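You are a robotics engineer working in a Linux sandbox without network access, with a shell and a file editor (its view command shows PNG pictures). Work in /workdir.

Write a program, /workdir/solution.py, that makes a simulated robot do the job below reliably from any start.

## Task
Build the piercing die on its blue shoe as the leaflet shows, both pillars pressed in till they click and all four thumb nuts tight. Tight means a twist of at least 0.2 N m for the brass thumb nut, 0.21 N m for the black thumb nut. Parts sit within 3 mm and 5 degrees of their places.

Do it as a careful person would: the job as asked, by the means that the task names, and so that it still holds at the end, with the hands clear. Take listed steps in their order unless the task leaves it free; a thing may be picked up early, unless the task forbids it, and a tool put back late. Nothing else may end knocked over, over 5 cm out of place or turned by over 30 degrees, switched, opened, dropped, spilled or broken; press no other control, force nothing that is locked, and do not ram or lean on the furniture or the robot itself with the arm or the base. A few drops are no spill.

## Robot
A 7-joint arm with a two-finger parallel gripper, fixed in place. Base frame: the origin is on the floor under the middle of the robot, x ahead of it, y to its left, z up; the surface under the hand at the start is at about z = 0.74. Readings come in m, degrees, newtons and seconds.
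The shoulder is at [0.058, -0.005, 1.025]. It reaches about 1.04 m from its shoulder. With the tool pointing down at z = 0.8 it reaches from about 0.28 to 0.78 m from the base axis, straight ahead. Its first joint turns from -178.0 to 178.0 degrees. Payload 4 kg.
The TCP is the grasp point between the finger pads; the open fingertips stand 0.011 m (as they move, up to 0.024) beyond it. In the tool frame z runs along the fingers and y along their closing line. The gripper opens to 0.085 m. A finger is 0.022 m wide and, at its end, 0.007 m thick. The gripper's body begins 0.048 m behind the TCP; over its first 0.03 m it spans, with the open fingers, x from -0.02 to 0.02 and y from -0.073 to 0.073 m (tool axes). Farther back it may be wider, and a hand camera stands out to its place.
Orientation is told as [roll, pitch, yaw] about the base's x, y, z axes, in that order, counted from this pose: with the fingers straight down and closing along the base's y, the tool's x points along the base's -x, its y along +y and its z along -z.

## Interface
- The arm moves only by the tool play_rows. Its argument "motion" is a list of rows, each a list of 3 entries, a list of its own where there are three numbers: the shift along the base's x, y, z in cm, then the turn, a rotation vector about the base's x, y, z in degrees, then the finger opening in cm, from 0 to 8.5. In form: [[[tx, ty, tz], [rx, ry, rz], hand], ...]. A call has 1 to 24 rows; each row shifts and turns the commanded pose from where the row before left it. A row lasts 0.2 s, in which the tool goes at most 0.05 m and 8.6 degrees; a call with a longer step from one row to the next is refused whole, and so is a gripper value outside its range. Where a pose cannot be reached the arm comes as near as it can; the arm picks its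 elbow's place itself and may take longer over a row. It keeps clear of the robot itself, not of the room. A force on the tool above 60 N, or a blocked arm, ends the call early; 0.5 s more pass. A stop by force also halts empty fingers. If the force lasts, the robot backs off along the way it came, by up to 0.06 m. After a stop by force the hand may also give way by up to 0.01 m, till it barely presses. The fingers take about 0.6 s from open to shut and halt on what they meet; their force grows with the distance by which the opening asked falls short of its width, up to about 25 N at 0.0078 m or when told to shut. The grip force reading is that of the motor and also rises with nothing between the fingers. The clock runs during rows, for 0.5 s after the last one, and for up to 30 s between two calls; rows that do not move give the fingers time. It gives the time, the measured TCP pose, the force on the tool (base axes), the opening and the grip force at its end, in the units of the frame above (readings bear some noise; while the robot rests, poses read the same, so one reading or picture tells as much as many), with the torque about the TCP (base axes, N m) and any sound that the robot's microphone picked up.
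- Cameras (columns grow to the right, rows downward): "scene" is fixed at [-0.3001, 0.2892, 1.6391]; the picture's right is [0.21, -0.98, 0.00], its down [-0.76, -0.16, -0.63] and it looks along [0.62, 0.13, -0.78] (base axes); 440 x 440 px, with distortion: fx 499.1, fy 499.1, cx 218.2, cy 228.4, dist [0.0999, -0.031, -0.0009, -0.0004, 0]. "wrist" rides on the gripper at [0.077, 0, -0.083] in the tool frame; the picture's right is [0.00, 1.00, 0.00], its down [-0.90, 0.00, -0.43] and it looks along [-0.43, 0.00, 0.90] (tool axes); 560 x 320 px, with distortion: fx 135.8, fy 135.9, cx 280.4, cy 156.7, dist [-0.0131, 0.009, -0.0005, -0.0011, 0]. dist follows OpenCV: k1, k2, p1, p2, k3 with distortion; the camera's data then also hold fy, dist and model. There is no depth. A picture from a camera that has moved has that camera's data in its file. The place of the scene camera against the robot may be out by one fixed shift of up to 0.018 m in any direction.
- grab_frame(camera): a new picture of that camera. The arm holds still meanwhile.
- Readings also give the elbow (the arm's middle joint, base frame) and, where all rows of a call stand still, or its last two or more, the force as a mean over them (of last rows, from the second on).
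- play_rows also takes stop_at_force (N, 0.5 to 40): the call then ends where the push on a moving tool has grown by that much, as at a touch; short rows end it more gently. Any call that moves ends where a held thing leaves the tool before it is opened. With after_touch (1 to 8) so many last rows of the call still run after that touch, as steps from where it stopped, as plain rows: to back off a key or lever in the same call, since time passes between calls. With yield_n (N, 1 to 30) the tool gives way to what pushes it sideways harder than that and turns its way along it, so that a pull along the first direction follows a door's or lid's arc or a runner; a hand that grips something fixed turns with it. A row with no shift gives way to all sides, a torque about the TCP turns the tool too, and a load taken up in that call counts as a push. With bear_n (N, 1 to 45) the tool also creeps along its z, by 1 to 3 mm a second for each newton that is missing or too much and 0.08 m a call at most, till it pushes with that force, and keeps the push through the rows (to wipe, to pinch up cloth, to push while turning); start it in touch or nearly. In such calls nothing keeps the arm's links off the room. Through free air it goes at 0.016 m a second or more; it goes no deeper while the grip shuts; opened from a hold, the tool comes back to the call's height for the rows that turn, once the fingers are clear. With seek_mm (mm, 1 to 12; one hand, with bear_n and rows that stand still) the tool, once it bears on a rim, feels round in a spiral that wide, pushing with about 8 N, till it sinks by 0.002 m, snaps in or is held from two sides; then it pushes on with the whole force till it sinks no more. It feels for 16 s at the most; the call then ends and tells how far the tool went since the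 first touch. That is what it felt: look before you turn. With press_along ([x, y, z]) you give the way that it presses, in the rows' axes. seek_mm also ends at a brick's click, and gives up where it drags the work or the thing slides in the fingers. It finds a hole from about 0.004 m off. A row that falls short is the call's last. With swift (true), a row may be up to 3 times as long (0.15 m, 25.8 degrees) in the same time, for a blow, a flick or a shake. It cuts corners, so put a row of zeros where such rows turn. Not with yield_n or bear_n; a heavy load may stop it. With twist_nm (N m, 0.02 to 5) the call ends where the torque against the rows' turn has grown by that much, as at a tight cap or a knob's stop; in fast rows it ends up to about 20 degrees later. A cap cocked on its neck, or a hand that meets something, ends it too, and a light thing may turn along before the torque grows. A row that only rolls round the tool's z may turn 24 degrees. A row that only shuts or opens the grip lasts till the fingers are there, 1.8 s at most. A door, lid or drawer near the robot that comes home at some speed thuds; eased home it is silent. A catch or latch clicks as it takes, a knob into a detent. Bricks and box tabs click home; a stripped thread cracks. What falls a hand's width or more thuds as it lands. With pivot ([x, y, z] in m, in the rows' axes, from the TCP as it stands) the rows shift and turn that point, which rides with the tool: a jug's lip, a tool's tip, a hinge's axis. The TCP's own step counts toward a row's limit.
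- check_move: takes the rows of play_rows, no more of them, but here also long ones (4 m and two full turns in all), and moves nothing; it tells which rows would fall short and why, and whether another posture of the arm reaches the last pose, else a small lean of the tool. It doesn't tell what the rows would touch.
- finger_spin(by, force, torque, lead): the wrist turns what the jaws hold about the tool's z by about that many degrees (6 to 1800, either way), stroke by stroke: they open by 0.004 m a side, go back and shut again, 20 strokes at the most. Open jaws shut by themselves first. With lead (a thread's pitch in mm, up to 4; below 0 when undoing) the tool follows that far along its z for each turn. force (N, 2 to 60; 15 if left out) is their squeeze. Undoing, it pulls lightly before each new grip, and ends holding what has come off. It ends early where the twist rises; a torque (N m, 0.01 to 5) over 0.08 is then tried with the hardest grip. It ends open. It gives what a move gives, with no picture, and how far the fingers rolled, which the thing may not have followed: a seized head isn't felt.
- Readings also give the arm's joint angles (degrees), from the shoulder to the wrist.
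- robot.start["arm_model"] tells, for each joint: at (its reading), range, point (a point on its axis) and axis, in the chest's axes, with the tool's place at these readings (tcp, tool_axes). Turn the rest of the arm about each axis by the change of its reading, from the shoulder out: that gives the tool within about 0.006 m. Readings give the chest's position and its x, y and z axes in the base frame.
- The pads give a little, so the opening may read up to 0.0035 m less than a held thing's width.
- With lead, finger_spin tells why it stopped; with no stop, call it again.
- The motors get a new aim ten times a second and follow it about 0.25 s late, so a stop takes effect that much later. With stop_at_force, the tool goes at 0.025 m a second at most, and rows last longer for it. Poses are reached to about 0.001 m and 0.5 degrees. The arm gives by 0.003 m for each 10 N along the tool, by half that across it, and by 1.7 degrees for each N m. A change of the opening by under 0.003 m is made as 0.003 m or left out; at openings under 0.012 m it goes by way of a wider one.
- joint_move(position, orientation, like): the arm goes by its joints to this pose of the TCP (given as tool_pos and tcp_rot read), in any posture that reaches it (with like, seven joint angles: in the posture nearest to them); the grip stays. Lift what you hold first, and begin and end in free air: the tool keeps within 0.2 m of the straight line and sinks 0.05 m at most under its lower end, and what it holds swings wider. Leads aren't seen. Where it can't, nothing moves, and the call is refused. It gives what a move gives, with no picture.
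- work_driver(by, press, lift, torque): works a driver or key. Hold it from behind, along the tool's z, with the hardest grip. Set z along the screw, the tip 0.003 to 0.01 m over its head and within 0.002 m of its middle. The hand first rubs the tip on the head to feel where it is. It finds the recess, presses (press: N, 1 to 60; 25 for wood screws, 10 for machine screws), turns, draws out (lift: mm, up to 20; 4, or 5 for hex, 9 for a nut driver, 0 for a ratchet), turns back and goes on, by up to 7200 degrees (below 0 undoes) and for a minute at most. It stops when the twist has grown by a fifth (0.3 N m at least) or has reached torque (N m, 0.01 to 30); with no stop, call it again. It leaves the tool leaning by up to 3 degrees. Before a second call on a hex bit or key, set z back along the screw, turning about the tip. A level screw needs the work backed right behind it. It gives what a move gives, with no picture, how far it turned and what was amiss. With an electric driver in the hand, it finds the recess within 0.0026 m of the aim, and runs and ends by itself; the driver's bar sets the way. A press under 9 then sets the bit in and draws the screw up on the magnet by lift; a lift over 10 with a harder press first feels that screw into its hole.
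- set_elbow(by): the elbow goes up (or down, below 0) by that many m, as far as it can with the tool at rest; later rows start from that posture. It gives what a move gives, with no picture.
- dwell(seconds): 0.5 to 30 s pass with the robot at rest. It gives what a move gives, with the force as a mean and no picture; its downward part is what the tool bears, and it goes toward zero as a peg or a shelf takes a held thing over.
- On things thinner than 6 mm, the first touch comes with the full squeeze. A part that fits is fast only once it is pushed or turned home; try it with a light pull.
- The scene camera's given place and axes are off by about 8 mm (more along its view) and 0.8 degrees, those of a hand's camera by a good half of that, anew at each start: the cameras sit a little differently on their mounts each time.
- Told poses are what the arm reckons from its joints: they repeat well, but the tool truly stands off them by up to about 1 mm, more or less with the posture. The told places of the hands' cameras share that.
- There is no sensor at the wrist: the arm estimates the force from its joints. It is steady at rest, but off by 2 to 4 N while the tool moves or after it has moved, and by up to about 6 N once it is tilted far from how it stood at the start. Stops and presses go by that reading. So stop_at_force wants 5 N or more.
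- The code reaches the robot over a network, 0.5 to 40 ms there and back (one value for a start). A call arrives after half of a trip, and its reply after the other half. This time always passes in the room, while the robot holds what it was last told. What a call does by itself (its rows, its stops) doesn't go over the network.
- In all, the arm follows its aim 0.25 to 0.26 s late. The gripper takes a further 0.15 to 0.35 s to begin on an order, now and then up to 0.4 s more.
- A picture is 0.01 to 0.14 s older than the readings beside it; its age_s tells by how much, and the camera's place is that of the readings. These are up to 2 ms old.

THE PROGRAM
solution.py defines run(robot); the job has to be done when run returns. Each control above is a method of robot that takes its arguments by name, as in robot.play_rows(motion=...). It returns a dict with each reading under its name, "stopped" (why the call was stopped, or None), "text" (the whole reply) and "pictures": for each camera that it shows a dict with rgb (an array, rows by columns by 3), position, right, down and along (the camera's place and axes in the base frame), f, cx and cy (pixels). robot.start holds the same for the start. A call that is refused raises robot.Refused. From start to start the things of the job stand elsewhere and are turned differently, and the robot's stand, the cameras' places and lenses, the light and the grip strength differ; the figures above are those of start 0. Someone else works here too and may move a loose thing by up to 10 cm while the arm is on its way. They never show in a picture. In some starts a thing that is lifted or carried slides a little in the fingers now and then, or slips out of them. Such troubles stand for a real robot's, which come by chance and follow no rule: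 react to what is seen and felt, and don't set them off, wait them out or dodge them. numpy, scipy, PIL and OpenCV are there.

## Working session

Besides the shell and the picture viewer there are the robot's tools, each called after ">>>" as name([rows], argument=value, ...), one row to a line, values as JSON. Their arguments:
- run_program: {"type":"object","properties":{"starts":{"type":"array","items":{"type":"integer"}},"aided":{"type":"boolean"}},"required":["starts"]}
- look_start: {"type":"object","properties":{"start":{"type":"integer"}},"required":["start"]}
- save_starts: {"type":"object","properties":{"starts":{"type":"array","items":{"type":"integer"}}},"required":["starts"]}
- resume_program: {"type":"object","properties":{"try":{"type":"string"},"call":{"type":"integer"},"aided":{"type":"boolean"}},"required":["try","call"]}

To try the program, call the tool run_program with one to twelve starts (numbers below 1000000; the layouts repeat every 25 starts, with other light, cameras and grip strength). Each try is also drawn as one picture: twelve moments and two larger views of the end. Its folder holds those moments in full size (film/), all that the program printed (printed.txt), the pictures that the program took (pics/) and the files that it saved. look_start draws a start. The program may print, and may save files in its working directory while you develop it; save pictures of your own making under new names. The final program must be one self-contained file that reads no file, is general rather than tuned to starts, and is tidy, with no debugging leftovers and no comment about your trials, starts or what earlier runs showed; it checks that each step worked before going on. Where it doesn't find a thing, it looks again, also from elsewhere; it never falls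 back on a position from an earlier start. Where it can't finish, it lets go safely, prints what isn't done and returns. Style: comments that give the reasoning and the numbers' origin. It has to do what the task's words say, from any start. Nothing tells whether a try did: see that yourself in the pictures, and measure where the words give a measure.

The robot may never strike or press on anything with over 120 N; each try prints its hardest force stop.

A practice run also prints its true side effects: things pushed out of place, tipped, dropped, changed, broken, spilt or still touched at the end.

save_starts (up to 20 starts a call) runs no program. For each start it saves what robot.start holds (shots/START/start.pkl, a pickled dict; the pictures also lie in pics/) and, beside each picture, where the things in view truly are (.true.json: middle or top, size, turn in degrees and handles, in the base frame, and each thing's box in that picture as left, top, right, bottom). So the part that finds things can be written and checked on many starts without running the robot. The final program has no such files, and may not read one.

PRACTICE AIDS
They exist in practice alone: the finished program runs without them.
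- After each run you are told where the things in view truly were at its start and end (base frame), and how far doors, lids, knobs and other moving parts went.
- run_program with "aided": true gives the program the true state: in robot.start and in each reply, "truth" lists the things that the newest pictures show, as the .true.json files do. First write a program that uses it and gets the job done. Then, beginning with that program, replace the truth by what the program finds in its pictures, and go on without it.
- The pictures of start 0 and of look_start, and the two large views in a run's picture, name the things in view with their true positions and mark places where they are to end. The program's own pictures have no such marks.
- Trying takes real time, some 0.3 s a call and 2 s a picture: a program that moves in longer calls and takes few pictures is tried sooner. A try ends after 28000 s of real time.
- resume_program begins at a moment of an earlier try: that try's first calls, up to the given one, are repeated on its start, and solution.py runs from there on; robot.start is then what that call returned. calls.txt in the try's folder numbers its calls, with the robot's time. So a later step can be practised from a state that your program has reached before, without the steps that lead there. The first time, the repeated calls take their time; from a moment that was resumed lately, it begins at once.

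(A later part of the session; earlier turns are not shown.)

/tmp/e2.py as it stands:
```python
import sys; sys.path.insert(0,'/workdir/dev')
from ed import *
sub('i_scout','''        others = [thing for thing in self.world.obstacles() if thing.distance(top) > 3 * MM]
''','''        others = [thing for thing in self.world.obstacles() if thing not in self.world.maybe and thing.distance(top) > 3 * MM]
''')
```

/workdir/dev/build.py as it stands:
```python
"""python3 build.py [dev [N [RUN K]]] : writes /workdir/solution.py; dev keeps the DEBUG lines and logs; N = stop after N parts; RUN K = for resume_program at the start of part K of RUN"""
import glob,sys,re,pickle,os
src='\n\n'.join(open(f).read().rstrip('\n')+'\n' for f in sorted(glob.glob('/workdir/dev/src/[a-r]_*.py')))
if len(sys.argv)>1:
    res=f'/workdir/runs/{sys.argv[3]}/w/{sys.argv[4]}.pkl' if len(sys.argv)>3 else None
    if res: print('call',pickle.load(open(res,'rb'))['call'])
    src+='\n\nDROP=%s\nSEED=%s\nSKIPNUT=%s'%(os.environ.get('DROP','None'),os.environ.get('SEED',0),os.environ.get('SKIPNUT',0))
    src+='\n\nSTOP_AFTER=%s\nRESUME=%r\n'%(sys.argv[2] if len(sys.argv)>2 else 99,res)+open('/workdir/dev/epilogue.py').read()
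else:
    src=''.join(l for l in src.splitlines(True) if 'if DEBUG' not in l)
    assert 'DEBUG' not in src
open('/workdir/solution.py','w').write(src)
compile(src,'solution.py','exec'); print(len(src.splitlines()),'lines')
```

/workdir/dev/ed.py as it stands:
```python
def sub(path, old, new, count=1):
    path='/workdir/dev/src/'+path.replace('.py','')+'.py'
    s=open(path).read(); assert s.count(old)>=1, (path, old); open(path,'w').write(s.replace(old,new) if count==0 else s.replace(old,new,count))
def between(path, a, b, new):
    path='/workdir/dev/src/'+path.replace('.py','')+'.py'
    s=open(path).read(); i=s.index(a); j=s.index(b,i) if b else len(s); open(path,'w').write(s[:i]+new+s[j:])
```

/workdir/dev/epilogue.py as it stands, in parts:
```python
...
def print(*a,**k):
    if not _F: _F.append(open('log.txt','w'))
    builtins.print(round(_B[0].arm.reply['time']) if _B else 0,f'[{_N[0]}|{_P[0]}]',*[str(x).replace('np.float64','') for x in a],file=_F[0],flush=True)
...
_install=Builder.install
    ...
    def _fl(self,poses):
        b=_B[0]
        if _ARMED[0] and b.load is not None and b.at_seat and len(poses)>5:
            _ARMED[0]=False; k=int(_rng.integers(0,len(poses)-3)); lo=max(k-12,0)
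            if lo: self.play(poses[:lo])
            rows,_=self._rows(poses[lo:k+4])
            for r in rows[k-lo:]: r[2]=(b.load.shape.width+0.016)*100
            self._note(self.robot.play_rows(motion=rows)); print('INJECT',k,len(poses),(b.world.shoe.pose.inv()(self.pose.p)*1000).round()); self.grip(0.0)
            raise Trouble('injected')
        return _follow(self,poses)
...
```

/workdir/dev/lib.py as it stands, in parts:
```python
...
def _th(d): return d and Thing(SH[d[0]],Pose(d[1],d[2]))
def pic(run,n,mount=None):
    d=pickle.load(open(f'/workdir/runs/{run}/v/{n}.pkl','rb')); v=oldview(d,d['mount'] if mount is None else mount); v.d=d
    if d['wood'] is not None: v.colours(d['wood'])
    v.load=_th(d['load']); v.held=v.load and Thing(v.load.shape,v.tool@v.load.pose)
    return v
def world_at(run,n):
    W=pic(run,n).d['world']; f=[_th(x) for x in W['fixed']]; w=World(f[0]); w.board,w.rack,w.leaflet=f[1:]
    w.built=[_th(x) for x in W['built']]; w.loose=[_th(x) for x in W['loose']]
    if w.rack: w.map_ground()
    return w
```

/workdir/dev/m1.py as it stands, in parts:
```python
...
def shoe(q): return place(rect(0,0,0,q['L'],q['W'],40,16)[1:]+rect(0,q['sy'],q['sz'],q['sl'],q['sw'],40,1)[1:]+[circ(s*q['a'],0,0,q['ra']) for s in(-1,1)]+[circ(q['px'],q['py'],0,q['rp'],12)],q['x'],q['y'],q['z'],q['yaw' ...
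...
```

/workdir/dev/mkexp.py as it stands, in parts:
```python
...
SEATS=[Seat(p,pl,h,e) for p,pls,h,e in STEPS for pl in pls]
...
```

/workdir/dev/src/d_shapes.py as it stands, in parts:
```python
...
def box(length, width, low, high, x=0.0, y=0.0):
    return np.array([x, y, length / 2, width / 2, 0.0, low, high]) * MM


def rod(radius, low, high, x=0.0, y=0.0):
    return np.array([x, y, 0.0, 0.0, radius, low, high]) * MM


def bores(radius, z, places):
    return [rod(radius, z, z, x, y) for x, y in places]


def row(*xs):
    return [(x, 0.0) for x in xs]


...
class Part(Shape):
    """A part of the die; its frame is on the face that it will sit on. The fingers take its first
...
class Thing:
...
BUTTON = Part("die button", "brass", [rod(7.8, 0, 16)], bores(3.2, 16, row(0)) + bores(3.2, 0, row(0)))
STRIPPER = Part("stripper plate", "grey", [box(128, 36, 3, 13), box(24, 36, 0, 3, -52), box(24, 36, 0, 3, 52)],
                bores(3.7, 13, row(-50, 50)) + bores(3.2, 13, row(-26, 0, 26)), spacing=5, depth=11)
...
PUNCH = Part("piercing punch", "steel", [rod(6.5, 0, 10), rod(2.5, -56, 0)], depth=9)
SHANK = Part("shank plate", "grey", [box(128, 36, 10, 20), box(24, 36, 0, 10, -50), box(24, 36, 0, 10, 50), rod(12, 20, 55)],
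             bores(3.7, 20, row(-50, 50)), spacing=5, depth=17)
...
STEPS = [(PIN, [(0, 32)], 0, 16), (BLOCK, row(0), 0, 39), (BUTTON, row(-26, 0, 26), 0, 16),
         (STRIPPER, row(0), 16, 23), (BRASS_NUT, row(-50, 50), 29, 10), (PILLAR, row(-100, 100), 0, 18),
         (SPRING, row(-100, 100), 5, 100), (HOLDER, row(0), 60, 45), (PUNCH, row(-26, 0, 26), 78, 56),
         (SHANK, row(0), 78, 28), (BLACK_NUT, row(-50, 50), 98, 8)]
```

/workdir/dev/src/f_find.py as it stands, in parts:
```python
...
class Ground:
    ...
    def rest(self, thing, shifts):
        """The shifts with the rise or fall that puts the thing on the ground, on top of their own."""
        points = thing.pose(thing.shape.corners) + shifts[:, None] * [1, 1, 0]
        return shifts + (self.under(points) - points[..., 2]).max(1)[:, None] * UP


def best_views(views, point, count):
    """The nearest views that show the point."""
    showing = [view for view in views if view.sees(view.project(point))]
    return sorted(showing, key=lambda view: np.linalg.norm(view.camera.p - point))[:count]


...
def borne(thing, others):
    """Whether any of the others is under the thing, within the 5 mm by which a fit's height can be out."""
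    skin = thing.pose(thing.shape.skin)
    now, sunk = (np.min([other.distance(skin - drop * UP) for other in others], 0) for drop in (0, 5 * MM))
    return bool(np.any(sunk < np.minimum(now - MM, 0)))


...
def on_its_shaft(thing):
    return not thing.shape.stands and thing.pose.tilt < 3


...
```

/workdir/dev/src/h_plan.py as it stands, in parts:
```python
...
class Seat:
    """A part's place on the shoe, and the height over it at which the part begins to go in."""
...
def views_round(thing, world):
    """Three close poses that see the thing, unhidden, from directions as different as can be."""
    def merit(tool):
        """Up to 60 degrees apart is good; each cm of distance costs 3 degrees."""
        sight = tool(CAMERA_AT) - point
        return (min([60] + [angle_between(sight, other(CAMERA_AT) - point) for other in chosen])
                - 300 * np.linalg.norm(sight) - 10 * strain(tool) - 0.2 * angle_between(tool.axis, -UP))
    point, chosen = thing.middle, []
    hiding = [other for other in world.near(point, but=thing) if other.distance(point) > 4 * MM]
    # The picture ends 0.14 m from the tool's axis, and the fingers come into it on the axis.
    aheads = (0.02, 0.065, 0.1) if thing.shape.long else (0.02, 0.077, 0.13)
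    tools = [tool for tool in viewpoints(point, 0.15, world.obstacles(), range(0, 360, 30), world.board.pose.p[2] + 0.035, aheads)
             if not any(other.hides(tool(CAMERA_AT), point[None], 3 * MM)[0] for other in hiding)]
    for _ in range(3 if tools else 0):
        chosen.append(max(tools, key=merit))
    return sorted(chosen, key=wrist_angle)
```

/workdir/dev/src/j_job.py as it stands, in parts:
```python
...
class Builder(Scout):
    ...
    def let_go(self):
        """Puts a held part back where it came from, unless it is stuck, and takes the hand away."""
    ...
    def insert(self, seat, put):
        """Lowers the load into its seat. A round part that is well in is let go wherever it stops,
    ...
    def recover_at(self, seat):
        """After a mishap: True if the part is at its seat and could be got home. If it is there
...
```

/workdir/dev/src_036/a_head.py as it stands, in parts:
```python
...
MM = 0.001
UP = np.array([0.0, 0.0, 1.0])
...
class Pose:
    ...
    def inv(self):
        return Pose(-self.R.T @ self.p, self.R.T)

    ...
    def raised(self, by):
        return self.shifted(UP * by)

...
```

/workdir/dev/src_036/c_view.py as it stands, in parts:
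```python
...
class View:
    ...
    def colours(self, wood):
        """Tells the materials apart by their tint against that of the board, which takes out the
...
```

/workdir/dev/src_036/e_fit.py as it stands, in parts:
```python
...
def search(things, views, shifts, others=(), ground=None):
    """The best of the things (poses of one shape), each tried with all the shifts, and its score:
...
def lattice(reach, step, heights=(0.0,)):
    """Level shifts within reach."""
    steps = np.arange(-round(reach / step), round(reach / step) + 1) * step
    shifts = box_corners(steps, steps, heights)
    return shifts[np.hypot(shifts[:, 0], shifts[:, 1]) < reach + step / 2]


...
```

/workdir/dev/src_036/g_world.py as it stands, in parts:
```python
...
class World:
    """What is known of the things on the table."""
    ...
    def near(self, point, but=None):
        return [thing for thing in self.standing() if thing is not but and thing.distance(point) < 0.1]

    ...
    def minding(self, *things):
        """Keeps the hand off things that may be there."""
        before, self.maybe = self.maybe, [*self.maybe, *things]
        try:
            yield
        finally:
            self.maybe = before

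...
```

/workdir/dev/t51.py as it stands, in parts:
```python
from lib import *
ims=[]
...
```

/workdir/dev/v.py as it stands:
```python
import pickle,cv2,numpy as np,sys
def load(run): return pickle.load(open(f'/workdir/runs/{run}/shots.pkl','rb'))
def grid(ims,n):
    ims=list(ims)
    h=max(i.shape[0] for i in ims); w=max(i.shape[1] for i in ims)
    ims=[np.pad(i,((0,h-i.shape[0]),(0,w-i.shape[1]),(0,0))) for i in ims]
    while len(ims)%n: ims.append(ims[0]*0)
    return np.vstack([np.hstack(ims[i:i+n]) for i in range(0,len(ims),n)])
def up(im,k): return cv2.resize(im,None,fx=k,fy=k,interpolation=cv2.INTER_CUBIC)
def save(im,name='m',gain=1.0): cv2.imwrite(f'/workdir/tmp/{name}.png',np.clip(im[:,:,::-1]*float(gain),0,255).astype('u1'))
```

View /workdir/tmp/m.png

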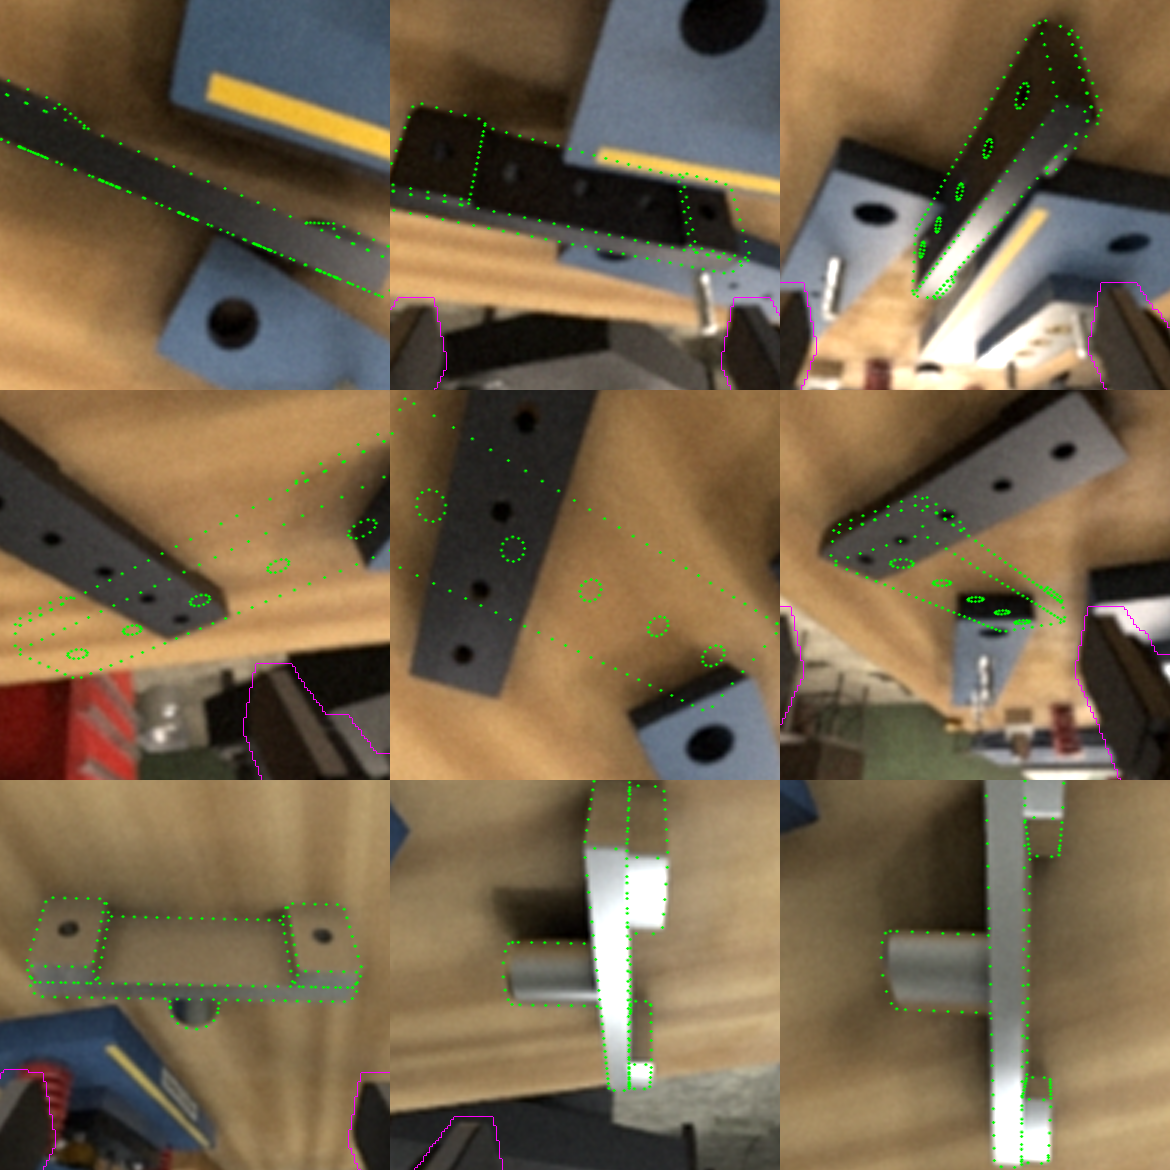

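```bash
cd /workdir/dev; cat > t52.py <<'EOF'
from lib import *
import re
OLD={STRIPPER:Part("s", "grey", [box(128, 36, 0, 13)],bores(3.7, 13, row(-50, 50)) + bores(3.2, 13, row(-26, 0, 26)), spacing=5, depth=11),
 SHANK:Part("k", "grey", [box(128, 36, 0, 20), rod(12, 20, 55)],bores(3.7, 20, row(-50, 50)), spacing=5, depth=17)}
ALT=Part("s", "grey", [box(128, 36, 3, 13), box(24, 36, 0, 3, -50), box(24, 36, 0, 3, 50)],bores(3.7, 13, row(-50, 50)) + bores(3.2, 13, row(-26, 0, 26)), spacing=5, depth=11)
res={}
for r in sorted(glob.glob('/workdir/runs/03[56]_*')):
    r=os.path.basename(r)
    try: d=pickle.load(open(f'/workdir/runs/{r}/w/0.pkl','rb'))
    except Exception: continue
    n=20; w=world_at(r,n); w.loose=[_th(x) for x in d['world']['loose']]
    V=[pic(r,k,d['mount']).colours(d['wood']) for k in range(5,13)]
    out=[]
    for P in (STRIPPER,SHANK):
        t=[o for o in w.loose if o.shape is P][0]; near=best_views(V,t.middle,3)
        for S in [OLD[P],P]+[ALT]*(P is STRIPPER):
            out.append(round(float(search([Thing(S,t.pose)],near,lattice(.002,MM),w.near(t.middle,but=t))[1]),2))
    print(r,out)
EOF
sed -i 's/^def _th/def th_/; s/_th(/th_(/g' /dev/null; sed -i 's/^from lib import \*$/from lib import *\nfrom lib import _th/' t52.py; python3 t52.py
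```

```text
035_start74 [0.61, 0.61, 0.61, 0.57, 0.59]
035_start75 [0.59, 0.59, 0.6, 0.49, 0.53]
035_start76 [0.57, 0.57, 0.57, 0.57, 0.6]
035_start77 [0.46, 0.45, 0.45, 0.62, 0.64]
035_start78 [0.53, 0.54, 0.54, 0.6, 0.61]
035_start79 [0.51, 0.52, 0.53, 0.57, 0.58]
035_start80 [0.66, 0.65, 0.66, 0.65, 0.65]
035_start81 [0.54, 0.53, 0.54, 0.47, 0.51]
035_start82 [0.52, 0.52, 0.53, 0.57, 0.59]
035_start83 [0.57, 0.57, 0.58, 0.6, 0.61]
035_start85 [0.6, 0.59, 0.59, 0.63, 0.66]
036_start86 [0.58, 0.59, 0.6, 0.65, 0.64]
036_start87 [0.56, 0.57, 0.58, 0.57, 0.56]
036_start88 [0.53, 0.55, 0.55, 0.57, 0.6]
036_start89 [0.62, 0.62, 0.62, 0.6, 0.61]
036_start90 [0.6, 0.6, 0.61, 0.61, 0.61]
036_start91 [0.61, 0.61, 0.62, 0.59, 0.59]
036_start92 [0.57, 0.55, 0.56, 0.5, 0.54]
036_start93 [0.6, 0.6, 0.6, 0.63, 0.64]
036_start94 [0.63, 0.61, 0.62, 0.59, 0.6]
036_start95 [0.63, 0.64, 0.65, 0.51, 0.52]
036_start96 [0.58, 0.58, 0.59, 0.45, 0.53]
036_start97 [0.57, 0.59, 0.59, 0.53, 0.55]sed: couldn't edit /dev/null: not a regular file
```

```bash
cd /workdir/dev; cat > /tmp/e4.py <<'EOF'
import sys; sys.path.insert(0,'/workdir/dev')
from ed import *
sub('d_shapes','''[box(128, 36, 3, 13), box(24, 36, 0, 3, -52), box(24, 36, 0, 3, 52)]''','bridge(13)')
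sub('d_shapes','''[box(128, 36, 10, 20), box(24, 36, 0, 10, -50), box(24, 36, 0, 10, 50), rod(12, 20, 55)]''','bridge(20) + [rod(12, 20, 55)]')
sub('d_shapes','''def bores(radius''','''def bridge(top):
    """A plate 10 mm thick, with a foot round each of its two stud holes."""
    return [box(128, 36, top - 10, top)] + [box(24, 36, 0, top - 10, x) for x in (-50, 50)]


def bores(radius''')
EOF
python3 /tmp/e4.py; cat > t53.py <<'EOF'
from lib import *
import re
for r in sorted(glob.glob('/workdir/runs/03[456]_*')):
    r=os.path.basename(r); L=open(f'/workdir/runs/{r}/log.txt').read().split('\n')
    for i,l in enumerate(L):
        m=re.match(r"\d+ \[\d+\|(\d+)\] study .* -> \('(.*?)', \((.*?)\), array\((\[.*?\])\), \((.*?)\)",l)
        if not m: continue
        n=int(m[1]); p=np.array(eval(m[4]))*MM
        try: w=world_at(r,n)
        except Exception: continue
        for t in w.loose:
            if np.linalg.norm(w.shoe.pose.inv()(t.middle)-p)<1e-3:
                if not borne(t,[w.table,w.board]+w.near(t.middle,but=t)):
                    print(r,l[:130]); print('      ',[x.split('] ',1)[-1][:60] for x in L[i+1:i+40] if 'grip' in x or 'TROUBLE' in x][:2])
EOF
python3 t53.py
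```

```text
Traceback (most recent call last):
  File "/workdir/dev/t53.py", line 4, in <module>
    r=os.path.basename(r); L=open(f'/workdir/runs/{r}/log.txt').read().split('\n')
                             ~~~~^^^^^^^^^^^^^^^^^^^^^^^^^^^^^^
FileNotFoundError: [Errno 2] No such file or directory: '/workdir/runs/035_start84/log.txt'
```

```bash
cd /workdir/dev; sed -i "s#glob.glob('/workdir/runs/03\[456\]_\*')#[os.path.dirname(x) for x in glob.glob('/workdir/runs/03[456]_*/log.txt')]#" t53.py; python3 t53.py
```

```text
036_start87 1951 [1009|253] study piercing punch -> ('piercing punch', (0.33), array([285.3, 312.8,  20.5]), (53.4), -99)
       ['grip 0.0 [ 0.4  0.7 -0.2]', 'TROUBLE the fingers did not close on it squarely']
036_start87 2087 [1073|279] study piercing punch -> ('piercing punch', (0.34), array([281.8, 312.2,  18.2]), (62.3), -111)
       ['grip 0.0 [-0.2 -0.2 -0.4]', 'TROUBLE the fingers did not close on it squarely']
036_start87 2227 [1137|305] study piercing punch -> ('piercing punch', (0.31), array([282.7, 306.3,  16.2]), (69.5), -102)
       ['grip 0.0 [ 0.1  0.4 -0.2]', 'TROUBLE the fingers did not close on it squarely']
036_start87 2421 [1222|340] study piercing punch -> ('piercing punch', (0.31), array([268.1, 291.4,  17.5]), (50.9), -90)
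       ['grip 0.0 [-0.1 -0.3 -0.6]', 'TROUBLE the fingers did not close on it squarely']
036_start87 2568 [1289|366] study piercing punch -> ('piercing punch', (0.33), array([282.9, 317.9,  14.8]), (56.4), -104)
       ['grip 0.0 [ 0.5 -0.   0.3]', 'TROUBLE the fingers did not close on it squarely']
036_start87 2717 [1359|395] study piercing punch -> ('piercing punch', (0.32), array([306.2, 276.2,  16.4]), (98.5), -120)
       ['grip 0.0 [-0.1  0.3  0.4]', 'TROUBLE the fingers did not close on it squarely']
036_start88 1948 [963|265] study piercing punch -> ('piercing punch', (0.33), array([  9. , -30.4,  63.6]), (95.1), 181)
       ['grip 0.0 [-0.3 -0.1 -0.6]', 'TROUBLE the fingers did not close on it squarely']
036_start88 2074 [1009|280] study piercing punch -> ('piercing punch', (0.33), array([ 12. , -30.7,  64.5]), (94.8), 182)
       ['grip 0.0 [-0.1  0.1 -0.1]', 'TROUBLE the fingers did not close on it squarely']
036_start88 2168 [1046|292] study piercing punch -> ('piercing punch', (0.34), array([ 10. , -30.5,  64.7]), (95.4), 182)
       ['grip 0.0 [-0.5 -0.7 -1. ]', 'TROUBLE the fingers did not close on it squarely']
036_start88 2366 [1118|315] study piercing punch -> ('piercing punch', (0.34), array([ 10.5, -30.7,  64.2]), (95.6), 181)
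       ['grip 0.0 [ 0.  -0.3 -0.2]', 'TROUBLE the fingers did not close on it squarely']
036_start88 2485 [1162|330] study piercing punch -> ('piercing punch', (0.33), array([ 14. , -30.5,  64.6]), (95.2), 182)
       ['grip 0.0 [-0.2 -0.6 -1. ]', 'TROUBLE the fingers did not close on it squarely']
036_start88 2590 [1199|342] study piercing punch -> ('piercing punch', (0.33), array([  6.7, -30.6,  64.9]), (93.0), -2)
       ['grip 0.0 [-0.2 -0.1 -0.4]', 'TROUBLE the fingers did not close on it squarely']
```

```bash
cd /workdir/dev; cat mkexp.py x/e2.py; for s in 87 93 97; do echo "-- $s"; grep -n "INJECT\|FAILED\|^[0-9]* \[[0-9|]*\] ==\|pressed\|not home" ../runs/036_start$s/log.txt | cut -c1-110 | tail -14; done
```

```text
"""python3 mkexp.py FILE RUN PIC : solution.py = sources + logging + FILE's experiment(b), restored from the state at picture PIC of RUN"""
import glob,sys
src='\n\n'.join(open(f).read().rstrip('\n')+'\n' for f in sorted(glob.glob('/workdir/dev/src/[a-r]_*.py')))
src+='\n\nSTOP_AFTER=99\nRESUME=None\nDROP=None\nSKIPNUT=%s\n'%__import__('os').environ.get('SKIPNUT',0)+open('/workdir/dev/epilogue.py').read()+f'''
SEATS=[Seat(p,pl,h,e) for p,pls,h,e in STEPS for pl in pls]
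def restore(robot):
    d=pickle.load(open('/workdir/runs/{sys.argv[2]}/v/{sys.argv[3]}.pkl','rb')); W=d['world']; b=Builder(robot)
    SH={{s.name:s for s in [SHOE,BOARD,RACK,LEAFLET]+[x[0] for x in STEPS]}}
    th=lambda d: d and Thing(SH[d[0]],Pose(d[1],d[2]))
    f=[th(x) for x in W['fixed']]; w=b.world=World(f[0]); w.board,w.rack,w.leaflet=f[1:]
    w.built=[th(x) for x in W['built']]; w.loose=[th(x) for x in W['loose']]; w.map_ground()
    b.mount,b.wood,b.load=d['mount'],d['wood'],th(d['load']); b.arm.opening=0.0 if b.load else min(b.arm.width,FULL_OPEN)
    _K[0]=len(w.built)
    return b
def true(b,name):
    T=b.robot.grab_frame(camera='wrist').get('truth') or []
    T=T['things'] if isinstance(T,dict) else T
    T=sorted([t for t in T if t['name']==name],key=lambda t:np.linalg.norm(t['centre']-b.arm.pose.p))
    return T and (T[0]['centre'],T[0]['tilt'])
def run(robot):
    try: experiment(restore(Counting(robot)))
    except Exception: print(traceback.format_exc()); builtins.print(traceback.format_exc()[-600:])
'''+open(sys.argv[1]).read()
open('/workdir/solution.py','w').write(src); compile(src,'s','exec')
def experiment(b):
    b.arm.opening=min(b.arm.width+.001,FULL_OPEN); k=len(b.world.built)
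    if globals().get('FORGET'): b.world.loose=[t for t in b.world.loose if t.shape is not SEATS[k].part or t.pose.tilt<.01]
    _install(b,SEATS[k]); print('DONE'); builtins.print('DONE')
-- 87
212:1008 [543|120] == 12 punch holder 0.0
235:1127 [605|137] == 13 piercing punch -26.0
240:1145 [615|139] INJECT 16 20 [-26.  -0. 171.]
262:1356 [719|167] == 14 piercing punch 0.0
277:1422 [763|171] == 15 piercing punch 26.0
305:1628 [862|193] pressed 6.6 False
307:1639 [866|193] pressed 7.0 False
308:1639 [866|193] TROUBLE it is not home
372:2742 [1369|396] FAILED piercing punch piercing punch: the fingers did not close on it squarely
373:2745 [1373|396] == 16 shank plate 0.0
388:2795 [1399|400] == 17 black thumb nut -50.0
395:2815 [1408|402] INJECT 5 31 [309. -27. 174.]
446:3192 [1579|459] == 18 black thumb nut 50.0
465:3303 [1632|471] INJECT 9 30 [245. -48. 174.]
-- 93
2:89 [40|16] == 0 stop pin 0.0
15:134 [70|20] == 1 die block 0.0
21:152 [80|22] INJECT 14 18 [-21.  -0.  75.]
41:266 [141|40] == 2 die button -26.0
54:305 [168|44] == 3 die button 0.0
60:321 [177|46] INJECT 0 19 [ 178. -107.   90.]
79:440 [246|67] == 4 die button 26.0
92:478 [274|71] == 5 stripper plate 0.0
98:501 [285|73] INJECT 19 23 [-22.  -0.  80.]
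103:612 [345|100] FAILED stripper plate no stripper plate is to be seen
-- 97
213:1161 [555|135] == 12 punch holder 0.0
220:1177 [564|137] INJECT 2 15 [   0. -159.  158.]
240:1293 [624|155] == 13 piercing punch -26.0
245:1310 [633|157] INJECT 7 26 [-242.   27.  215.]
259:1432 [695|172] == 14 piercing punch 0.0
271:1482 [726|176] == 15 piercing punch 26.0
286:1588 [772|191] INJECT 13 46 [-133.   58.  180.]
311:1785 [869|211] pressed 7.2 False
313:1796 [873|211] pressed 7.3 False
314:1796 [873|211] TROUBLE it is not home
325:2081 [987|256] FAILED piercing punch no piercing punch is to be seen
326:2096 [991|256] == 16 shank plate 0.0
332:2115 [1001|258] INJECT 15 24 [ 54. -22. 158.]
342:2330 [1097|300] FAILED shank plate no shank plate is to be seen
```

```bash
cd /workdir/dev; cat > x/e5.py <<'EOF'
def experiment(b):
    k=len(b.world.built); b.load=None; b.arm.opening=0.0; b.rest()
    r=b.recover_at(SEATS[k]); print('RECOVER',r); builtins.print('RECOVER',r); b.rest()
EOF
SKIPNUT=1 python3 mkexp.py x/e5.py 036_start97 210
```

```text
(no output)
```

>>> resume_program(try="036_start97", call=873)

```text
start 97: the program ran to its end; ended at 1802 s after 4 calls; force stops 0; side effects: none; picture: runs/037_start97/film.png
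truly, at the start (base frame, m): die spring middle [0.759, 0.192, 0.779], turned 158.0 degrees; die spring middle [0.615, 0.324, 0.779], turned -29.0 degrees; die block middle [0.148, 0.541, 0.76], turned 108.0 degrees; stripper plate middle [0.146, 0.375, 0.758], turned 101.0 degrees; punch holder middle [0.343, 0.23, 0.775], turned -45.0 degrees; shank plate middle [0.501, 0.059, 0.779], turned 41.0 degrees; stop pin middle [0.371, 0.541, 0.785], turned -45.0 degrees; die button middle [0.459, 0.456, 0.76], turned 99.0 degrees; piercing punch middle [0.223, 0.59, 0.785], turned -45.0 degrees; die button middle [0.345, 0.293, 0.76], turned -67.0 degrees; piercing punch middle [0.265, 0.548, 0.785], turned -45.0 degrees; die button middle [0.583, 0.057, 0.76], turned 8.0 degrees; piercing punch middle [0.308, 0.506, 0.785], turned -45.0 degrees; guide pillar middle [0.276, 0.636, 0.825], turned -45.0 degrees; guide pillar middle [0.325, 0.587, 0.825], turned -45.0 degrees; brass thumb nut middle [0.482, 0.182, 0.759], turned 179.0 degrees
truly, at the end (base frame, m): die spring middle [0.527, 0.272, 0.807], turned 173.0 degrees; die spring middle [0.386, 0.414, 0.807], turned -15.0 degrees; die block middle [0.456, 0.344, 0.782], turned -45.0 degrees; stripper plate middle [0.457, 0.343, 0.796], turned -45.0 degrees; punch holder middle [0.456, 0.344, 0.857], turned 135.0 degrees; shank plate middle [0.501, 0.059, 0.779], turned 41.0 degrees; piercing punch middle [0.475, 0.325, 0.836], turned -19.0 degrees; piercing punch middle [0.456, 0.344, 0.829], turned -135.0 degrees; piercing punch middle [0.438, 0.362, 0.829], turned -105.0 degrees; guide pillar middle [0.527, 0.273, 0.818], turned -97.0 degrees; guide pillar middle [0.385, 0.414, 0.818], turned -59.0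 degrees; black thumb nut middle [0.52, -0.045, 0.759], turned 14.0 degrees; die parts board middle [0.421, 0.308, 0.761], turned -45.0 degrees; die shoe middle [0.456, 0.343, 0.781], turned -45.0 degrees
RECOVER False
```

```bash
cd /workdir; cat runs/037_start97/log.txt; cat runs/037_start97/calls.txt | tail -5 | cut -c1-200; grep -n "def viewpoints" -A3 dev/src/h_plan.py
```

```text
1800 [2|0] RECOVER False
873 1796.3 s play_rows
874 1798.0 s play_rows
875 1800.3 s joint_move
876 1801.3 s play_rows
877 1802.1 s joint_move
245:def viewpoints(point, height, things, yaws, floor, aheads=(CAMERA_AT[0],)):
246-    """Tool poses, cheapest first, that put the point `height` in front of the camera and `ahead`
247-    to the camera's side of the tool's axis, with all of the hand above floor. The first yaw is the
248-    preferred one."""
```

```bash
cd /workdir; sed -n 312,318p runs/036_start97/log.txt | cut -c1-150; cat > /tmp/e5.py <<'EOF'
import sys; sys.path.insert(0,'/workdir/dev')
from ed import *
sub('h_plan','''    point, chosen = thing.middle, []
''','''    point, chosen = thing.pose(UP * thing.shape.top / 2) if on_its_shaft(thing) else thing.middle, []
''')
EOF
python3 /tmp/e5.py; cd dev; cat > t54.py <<'EOF'
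"""are there views of every seat?"""
from lib import *
from lib import _th
SEATS=[Seat(p,pl,h,e) for p,pls,h,e in STEPS for pl in pls]
for r in sorted(glob.glob('/workdir/runs/035_*/w/18.pkl')):
    r=r.split('/')[3]; out=[]
    for k,seat in enumerate(SEATS):
        W=pickle.load(open(f'/workdir/runs/{r}/w/{k}.pkl','rb'))['world']; f=[_th(x) for x in W['fixed']]; w=World(f[0]); w.board,w.rack,w.leaflet=f[1:]
        w.built=[_th(x) for x in W['built']]; w.loose=[_th(x) for x in W['loose']]
        with w.minding(Thing(seat.part, w.shoe.pose @ seat.local.raised(min(seat.entry, 0.02)))):
            T=views_round(Thing(seat.part,w.shoe.pose@seat.local),w)
        out.append(len({id(t) for t in T}))
    print(r,out,flush=True)
EOF
time python3 t54.py; SKIPNUT=1 python3 mkexp.py x/e5.py 036_start97 210
```

```text
1791 [872|211] touched 7.1
1796 [873|211] pressed 7.3 False
1796 [873|211] TROUBLE it is not home
1859 [902|222] study piercing punch -> ('piercing punch', (0.22), array([-68.8,  -9.3, 123.9]), (60.1), -36)
1886 [911|225] study piercing punch -> ('piercing punch', (0.25), array([-89.5, -26.1,  87.2]), (90.9), 180)
1912 [920|228] study piercing punch -> ('piercing punch', (0.21), array([-63.4,  -0.9, 102. ]), (48.9), -107)
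1951 [937|236] study piercing punch -> ('piercing punch', 0.0, array([543.5, 323.6, -15.3]), (60.0), 179)
035_start74 [3, 3, 3, 3, 3, 3, 3, 3, 3, 3, 3, 3, 3, 3, 3, 3, 3, 3, 3]
035_start75 [3, 3, 3, 3, 3, 3, 3, 3, 3, 3, 3, 3, 3, 3, 3, 3, 3, 3, 3]
035_start76 [3, 3, 3, 3, 3, 3, 3, 3, 3, 3, 3, 3, 3, 3, 3, 3, 3, 3, 3]
035_start77 [3, 3, 3, 3, 3, 3, 3, 3, 3, 3, 3, 3, 3, 3, 3, 3, 3, 3, 3]
035_start78 [3, 3, 3, 3, 3, 3, 3, 3, 3, 3, 3, 3, 3, 3, 3, 3, 3, 3, 3]
035_start79 [3, 3, 3, 3, 3, 3, 3, 3, 3, 3, 3, 3, 3, 3, 3, 3, 3, 3, 3]
035_start80 [3, 3, 3, 3, 3, 3, 3, 3, 3, 3, 3, 3, 3, 3, 3, 3, 3, 3, 3]
035_start81 [3, 3, 3, 3, 3, 3, 3, 3, 3, 3, 3, 3, 3, 3, 3, 3, 3, 3, 3]
035_start82 [3, 3, 3, 3, 3, 3, 3, 3, 3, 3, 3, 3, 3, 3, 3, 3, 3, 3, 3]
035_start83 [3, 3, 3, 3, 3, 3, 3, 3, 3, 3, 3, 3, 3, 3, 3, 3, 3, 3, 3]
035_start85 [3, 3, 3, 3, 3, 3, 3, 3, 3, 3, 3, 3, 3, 3, 3, 3, 3, 3, 3]
real	1m1.801s
user	1m1.636s
sys	0m0.096s
```

>>> resume_program(try="036_start97", call=873)

```text
start 97: the program ran to its end; ended at 1843 s after 19 calls; force stops 0; side effects: none; picture: runs/038_start97/film.png
truly, at the start (base frame, m): die spring middle [0.759, 0.192, 0.779], turned 158.0 degrees; die spring middle [0.615, 0.324, 0.779], turned -29.0 degrees; die block middle [0.148, 0.541, 0.76], turned 108.0 degrees; stripper plate middle [0.146, 0.375, 0.758], turned 101.0 degrees; punch holder middle [0.343, 0.23, 0.775], turned -45.0 degrees; shank plate middle [0.501, 0.059, 0.779], turned 41.0 degrees; stop pin middle [0.371, 0.541, 0.785], turned -45.0 degrees; die button middle [0.459, 0.456, 0.76], turned 99.0 degrees; piercing punch middle [0.223, 0.59, 0.785], turned -45.0 degrees; die button middle [0.345, 0.293, 0.76], turned -67.0 degrees; piercing punch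 middle [0.265, 0.548, 0.785], turned -45.0 degrees; die button middle [0.583, 0.057, 0.76], turned 8.0 degrees; piercing punch middle [0.308, 0.506, 0.785], turned -45.0 degrees; guide pillar middle [0.276, 0.636, 0.825], turned -45.0 degrees; guide pillar middle [0.325, 0.587, 0.825], turned -45.0 degrees; brass thumb nut middle [0.482, 0.182, 0.759], turned 179.0 degrees
truly, at the end (base frame, m): die spring middle [0.527, 0.272, 0.807], turned 173.0 degrees; die spring middle [0.386, 0.414, 0.807], turned -15.0 degrees; die block middle [0.456, 0.344, 0.782], turned -45.0 degrees; stripper plate middle [0.457, 0.343, 0.796], turned -45.0 degrees; punch holder middle [0.456, 0.343, 0.857], turned 135.0 degrees; shank plate middle [0.501, 0.059, 0.779], turned 41.0 degrees; piercing punch middle [0.474, 0.325, 0.829], turned -20.0 degrees; piercing punch middle [0.456, 0.344, 0.829], turned -135.0 degrees; piercing punch middle [0.437, 0.362, 0.829], turned -105.0 degrees; guide pillar middle [0.527, 0.273, 0.818], turned -97.0 degrees; guide pillar middle [0.385, 0.414, 0.818], turned -59.0 degrees; black thumb nut middle [0.52, -0.045, 0.759], turned 14.0 degrees; die parts board middle [0.421, 0.308, 0.761], turned -45.0 degrees; die shoe middle [0.456, 0.343, 0.781], turned -45.0 degrees
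RECOVER True
```

```bash
cd /workdir; cat runs/038_start97/log.txt | cut -c1-150; sed -n 98,100p runs/036_start93/log.txt | cut -c1-100; cd dev; cat > x/e6.py <<'EOF'
def experiment(b):
    k=len(b.world.built); b.arm.opening=0.0; b.let_go()
    _install(b,SEATS[k]); print('DONE'); builtins.print('DONE')
EOF
SKIPNUT=1 python3 mkexp.py x/e6.py 036_start93 72
```

```text
1820 [11|3] shoe [-0.   0.2  0. ] 0.0 0.51
1820 [11|3] aim [-0.3  1.  -0.2] 0.19 0.65 [(0.0)]
1820 [11|3] seated 0.46 [0.5 0.  6. ] 0.0
1834 [16|3] touched 7.3
1839 [17|3] pressed 0.4 False
1839 [17|3] RECOVER True
501 [285|73] INJECT 19 23 [-22.  -0.  80.]
502 [286|73] TROUBLE injected
523 [297|76] shoe [0.1 0.  0. ] 0.0 0.36
```

>>> resume_program(try="036_start93", call=286)

```text
start 93: the program ran to its end; ended at 608 s after 54 calls; force stops 0; side effects: die stripper is still touched; picture: runs/039_start93/film.png
truly, at the start (base frame, m): die spring middle [0.648, 0.188, 0.779], turned -45.0 degrees; die spring middle [0.55, 0.199, 0.779], turned -36.0 degrees; die block middle [0.194, 0.386, 0.76], turned 35.0 degrees; stripper plate middle [0.064, 0.493, 0.758], turned 177.0 degrees; punch holder middle [0.345, 0.25, 0.775], turned 119.0 degrees; shank plate middle [0.499, 0.067, 0.779], turned -45.0 degrees; stop pin middle [0.336, 0.576, 0.785], turned -45.0 degrees; die button middle [0.586, 0.037, 0.76], turned -128.0 degrees; piercing punch middle [0.187, 0.626, 0.785], turned -45.0 degrees; die button middle [0.469, 0.161, 0.76], turned 122.0 degrees; piercing punch middle [0.23, 0.583, 0.785], turned -45.0 degrees; die button middle [0.554, 0.255, 0.76], turned -36.0 degrees; piercing punch middle [0.272, 0.541, 0.785], turned -45.0 degrees; guide pillar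 middle [0.24, 0.672, 0.825], turned -45.0 degrees; guide pillar middle [0.29, 0.622, 0.825], turned -45.0 degrees; brass thumb nut middle [0.503, 0.429, 0.759], turned -165.0 degrees
truly, at the end (base frame, m): die spring middle [0.648, 0.188, 0.779], turned -45.0 degrees; die spring middle [0.55, 0.199, 0.779], turned -36.0 degrees; die block middle [0.421, 0.378, 0.782], turned 135.0 degrees; stripper plate middle [0.42, 0.379, 0.796], turned -45.0 degrees; punch holder middle [0.345, 0.25, 0.775], turned 119.0 degrees; shank plate middle [0.525, 0.016, 0.779], turned -46.0 degrees; stop pin middle [0.443, 0.401, 0.777], turned -89.0 degrees; piercing punch middle [0.23, 0.583, 0.785], turned -45.0 degrees; piercing punch middle [0.272, 0.541, 0.785], turned -45.0 degrees; guide pillar middle [0.24, 0.672, 0.825], turned -45.0 degrees; guide pillar middle [0.29, 0.622, 0.825], turned -45.0 degrees; brass thumb nut middle [0.503, 0.429, 0.759], turned -165.0 degrees; brass thumb nut middle [0.565, 0.378, 0.759], turned 15.0 degrees; black thumb nut middle [0.623, 0.112, 0.759], turned 71.0 degrees; black thumb nut middle [0.412, 0.07, 0.759], turned 21.0 degrees; die shoe middle [0.421, 0.378, 0.781], turned -45.0 degrees
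DONE
```

```bash
cd /workdir; cut -c1-130 runs/039_start93/log.txt | grep -v "aim\|gauge"; cd dev; SKIPNUT=1 python3 mkexp.py x/e6.py 036_start97 257
```

```text
553 [27|11] study stripper plate -> ('stripper plate', (0.52), array([-18.2,   0.9,  34.4]), (11.4), 9)
553 [27|11] plan stripper plate 0.2 0.1 lean 11 0 wrist -78 86
565 [30|12] again stripper plate 0.52 [0. 0. 0.]
565 [30|12] take [-0.3  0.3  0. ] joints [ 36.  40.  -6.  81.  -8.  62. -75.]
572 [33|12] grip 0.0359 [-0.1  0.  -0.5]
581 [38|14] slide 0.51 0.6 [-1.3  0.   0.5] 4 
584 [40|14] peck -4.9
588 [42|14] down -0.8 [ 0.3 -0.2] [2. 2. 1.]
592 [46|15] seated 0.48 [ 0.5 -0.5 -1. ] 0.0
602 [51|15] touched -0.1
608 [54|15] touched -0.2
608 [54|15] DONE
```

>>> resume_program(try="036_start97", call=1002)

```text
start 97: the program ran to its end; ended at 2242 s after 62 calls; force stops 0; side effects: die head is still touched; picture: runs/040_start97/film.png
truly, at the start (base frame, m): die spring middle [0.759, 0.192, 0.779], turned 158.0 degrees; die spring middle [0.615, 0.324, 0.779], turned -29.0 degrees; die block middle [0.148, 0.541, 0.76], turned 108.0 degrees; stripper plate middle [0.146, 0.375, 0.758], turned 101.0 degrees; punch holder middle [0.343, 0.23, 0.775], turned -45.0 degrees; shank plate middle [0.501, 0.059, 0.779], turned 41.0 degrees; stop pin middle [0.371, 0.541, 0.785], turned -45.0 degrees; die button middle [0.459, 0.456, 0.76], turned 99.0 degrees; piercing punch middle [0.223, 0.59, 0.785], turned -45.0 degrees; die button middle [0.345, 0.293, 0.76], turned -67.0 degrees; piercing punch middle [0.265, 0.548, 0.785], turned -45.0 degrees; die button middle [0.583, 0.057, 0.76], turned 8.0 degrees; piercing punch middle [0.308, 0.506, 0.785], turned -45.0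 degrees; guide pillar middle [0.276, 0.636, 0.825], turned -45.0 degrees; guide pillar middle [0.325, 0.587, 0.825], turned -45.0 degrees; brass thumb nut middle [0.482, 0.182, 0.759], turned 179.0 degrees
truly, at the end (base frame, m): die spring middle [0.527, 0.272, 0.807], turned 173.0 degrees; die spring middle [0.386, 0.414, 0.807], turned -15.0 degrees; die block middle [0.456, 0.344, 0.782], turned -45.0 degrees; stripper plate middle [0.457, 0.343, 0.796], turned -45.0 degrees; punch holder middle [0.456, 0.344, 0.857], turned 135.0 degrees; shank plate middle [0.457, 0.344, 0.879], turned -45.0 degrees; stop pin middle [0.479, 0.366, 0.777], turned -90.0 degrees; guide pillar middle [0.527, 0.273, 0.818], turned -97.0 degrees; guide pillar middle [0.385, 0.414, 0.818], turned -59.0 degrees; black thumb nut middle [0.52, -0.045, 0.759], turned 14.0 degrees; black thumb nut middle [0.75, 0.122, 0.759], turned 70.0 degrees; die shoe middle [0.456, 0.343, 0.781], turned -45.0 degrees; die parts board middle [0.421, 0.308, 0.761], turned -45.0 degrees; piercing die leaflet middle [0.644, 0.515, 0.873], turned -44.0 degrees
DONE
```

```bash
cd /workdir; cut -c1-130 runs/040_start97/log.txt | grep -v "aim\|gauge"; sed -i 's/rows,_=self._rows(poses\[lo:k+4\])/rows,_=self._rows(poses[lo:k+3])/' dev/epilogue.py; rm -rf dev/src_041; cp -r dev/src dev/src_041; DROP='{"*":.4,"stop pin":.3,"die button":.15,"piercing punch":.33,"die spring":.15,"punch holder":.6,"shank plate":.7,"guide pillar":.3}' SEED=4 SKIPNUT=1 python3 dev/build.py dev; du -sh runs; df -h . | tail -1
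```

```text
2173 [28|11] study shank plate -> ('shank plate', (0.48), array([ 142.9, -171.4,    5.5]), (0.0), 105)
2192 [36|14] study black thumb nut -> ('black thumb nut', (0.59), array([364. ,  52.1, -15. ]), (0.0), -53)
2192 [36|14] plan shank plate 0.0 0.1 lean 0 0 wrist -44 -86
2200 [40|15] again shank plate 0.65 [0. 0. 0.]
2200 [40|15] take [ 0.2 -0.1  0. ] joints [ 16.  29.  -2. 113.   1.  38. -44.]
2207 [43|15] grip 0.0358 [-0.2  0.1 -0.1]
2214 [47|17] slide 0.56 0.54 [-1.1  0.   3. ] 4 
2218 [49|17] peck -4.5
2220 [50|17] down -0.1 [ 0.6 -0. ] [-1. -2.  2.]
2224 [54|18] seated 0.59 [0.5 0.  2. ] 0.0
2235 [59|18] touched 0.3
2242 [62|18] touched 0.3
2242 [62|18] DONE
2415 lines
14G	runs
/dev/vda        252G   16G   67G  19% /
```

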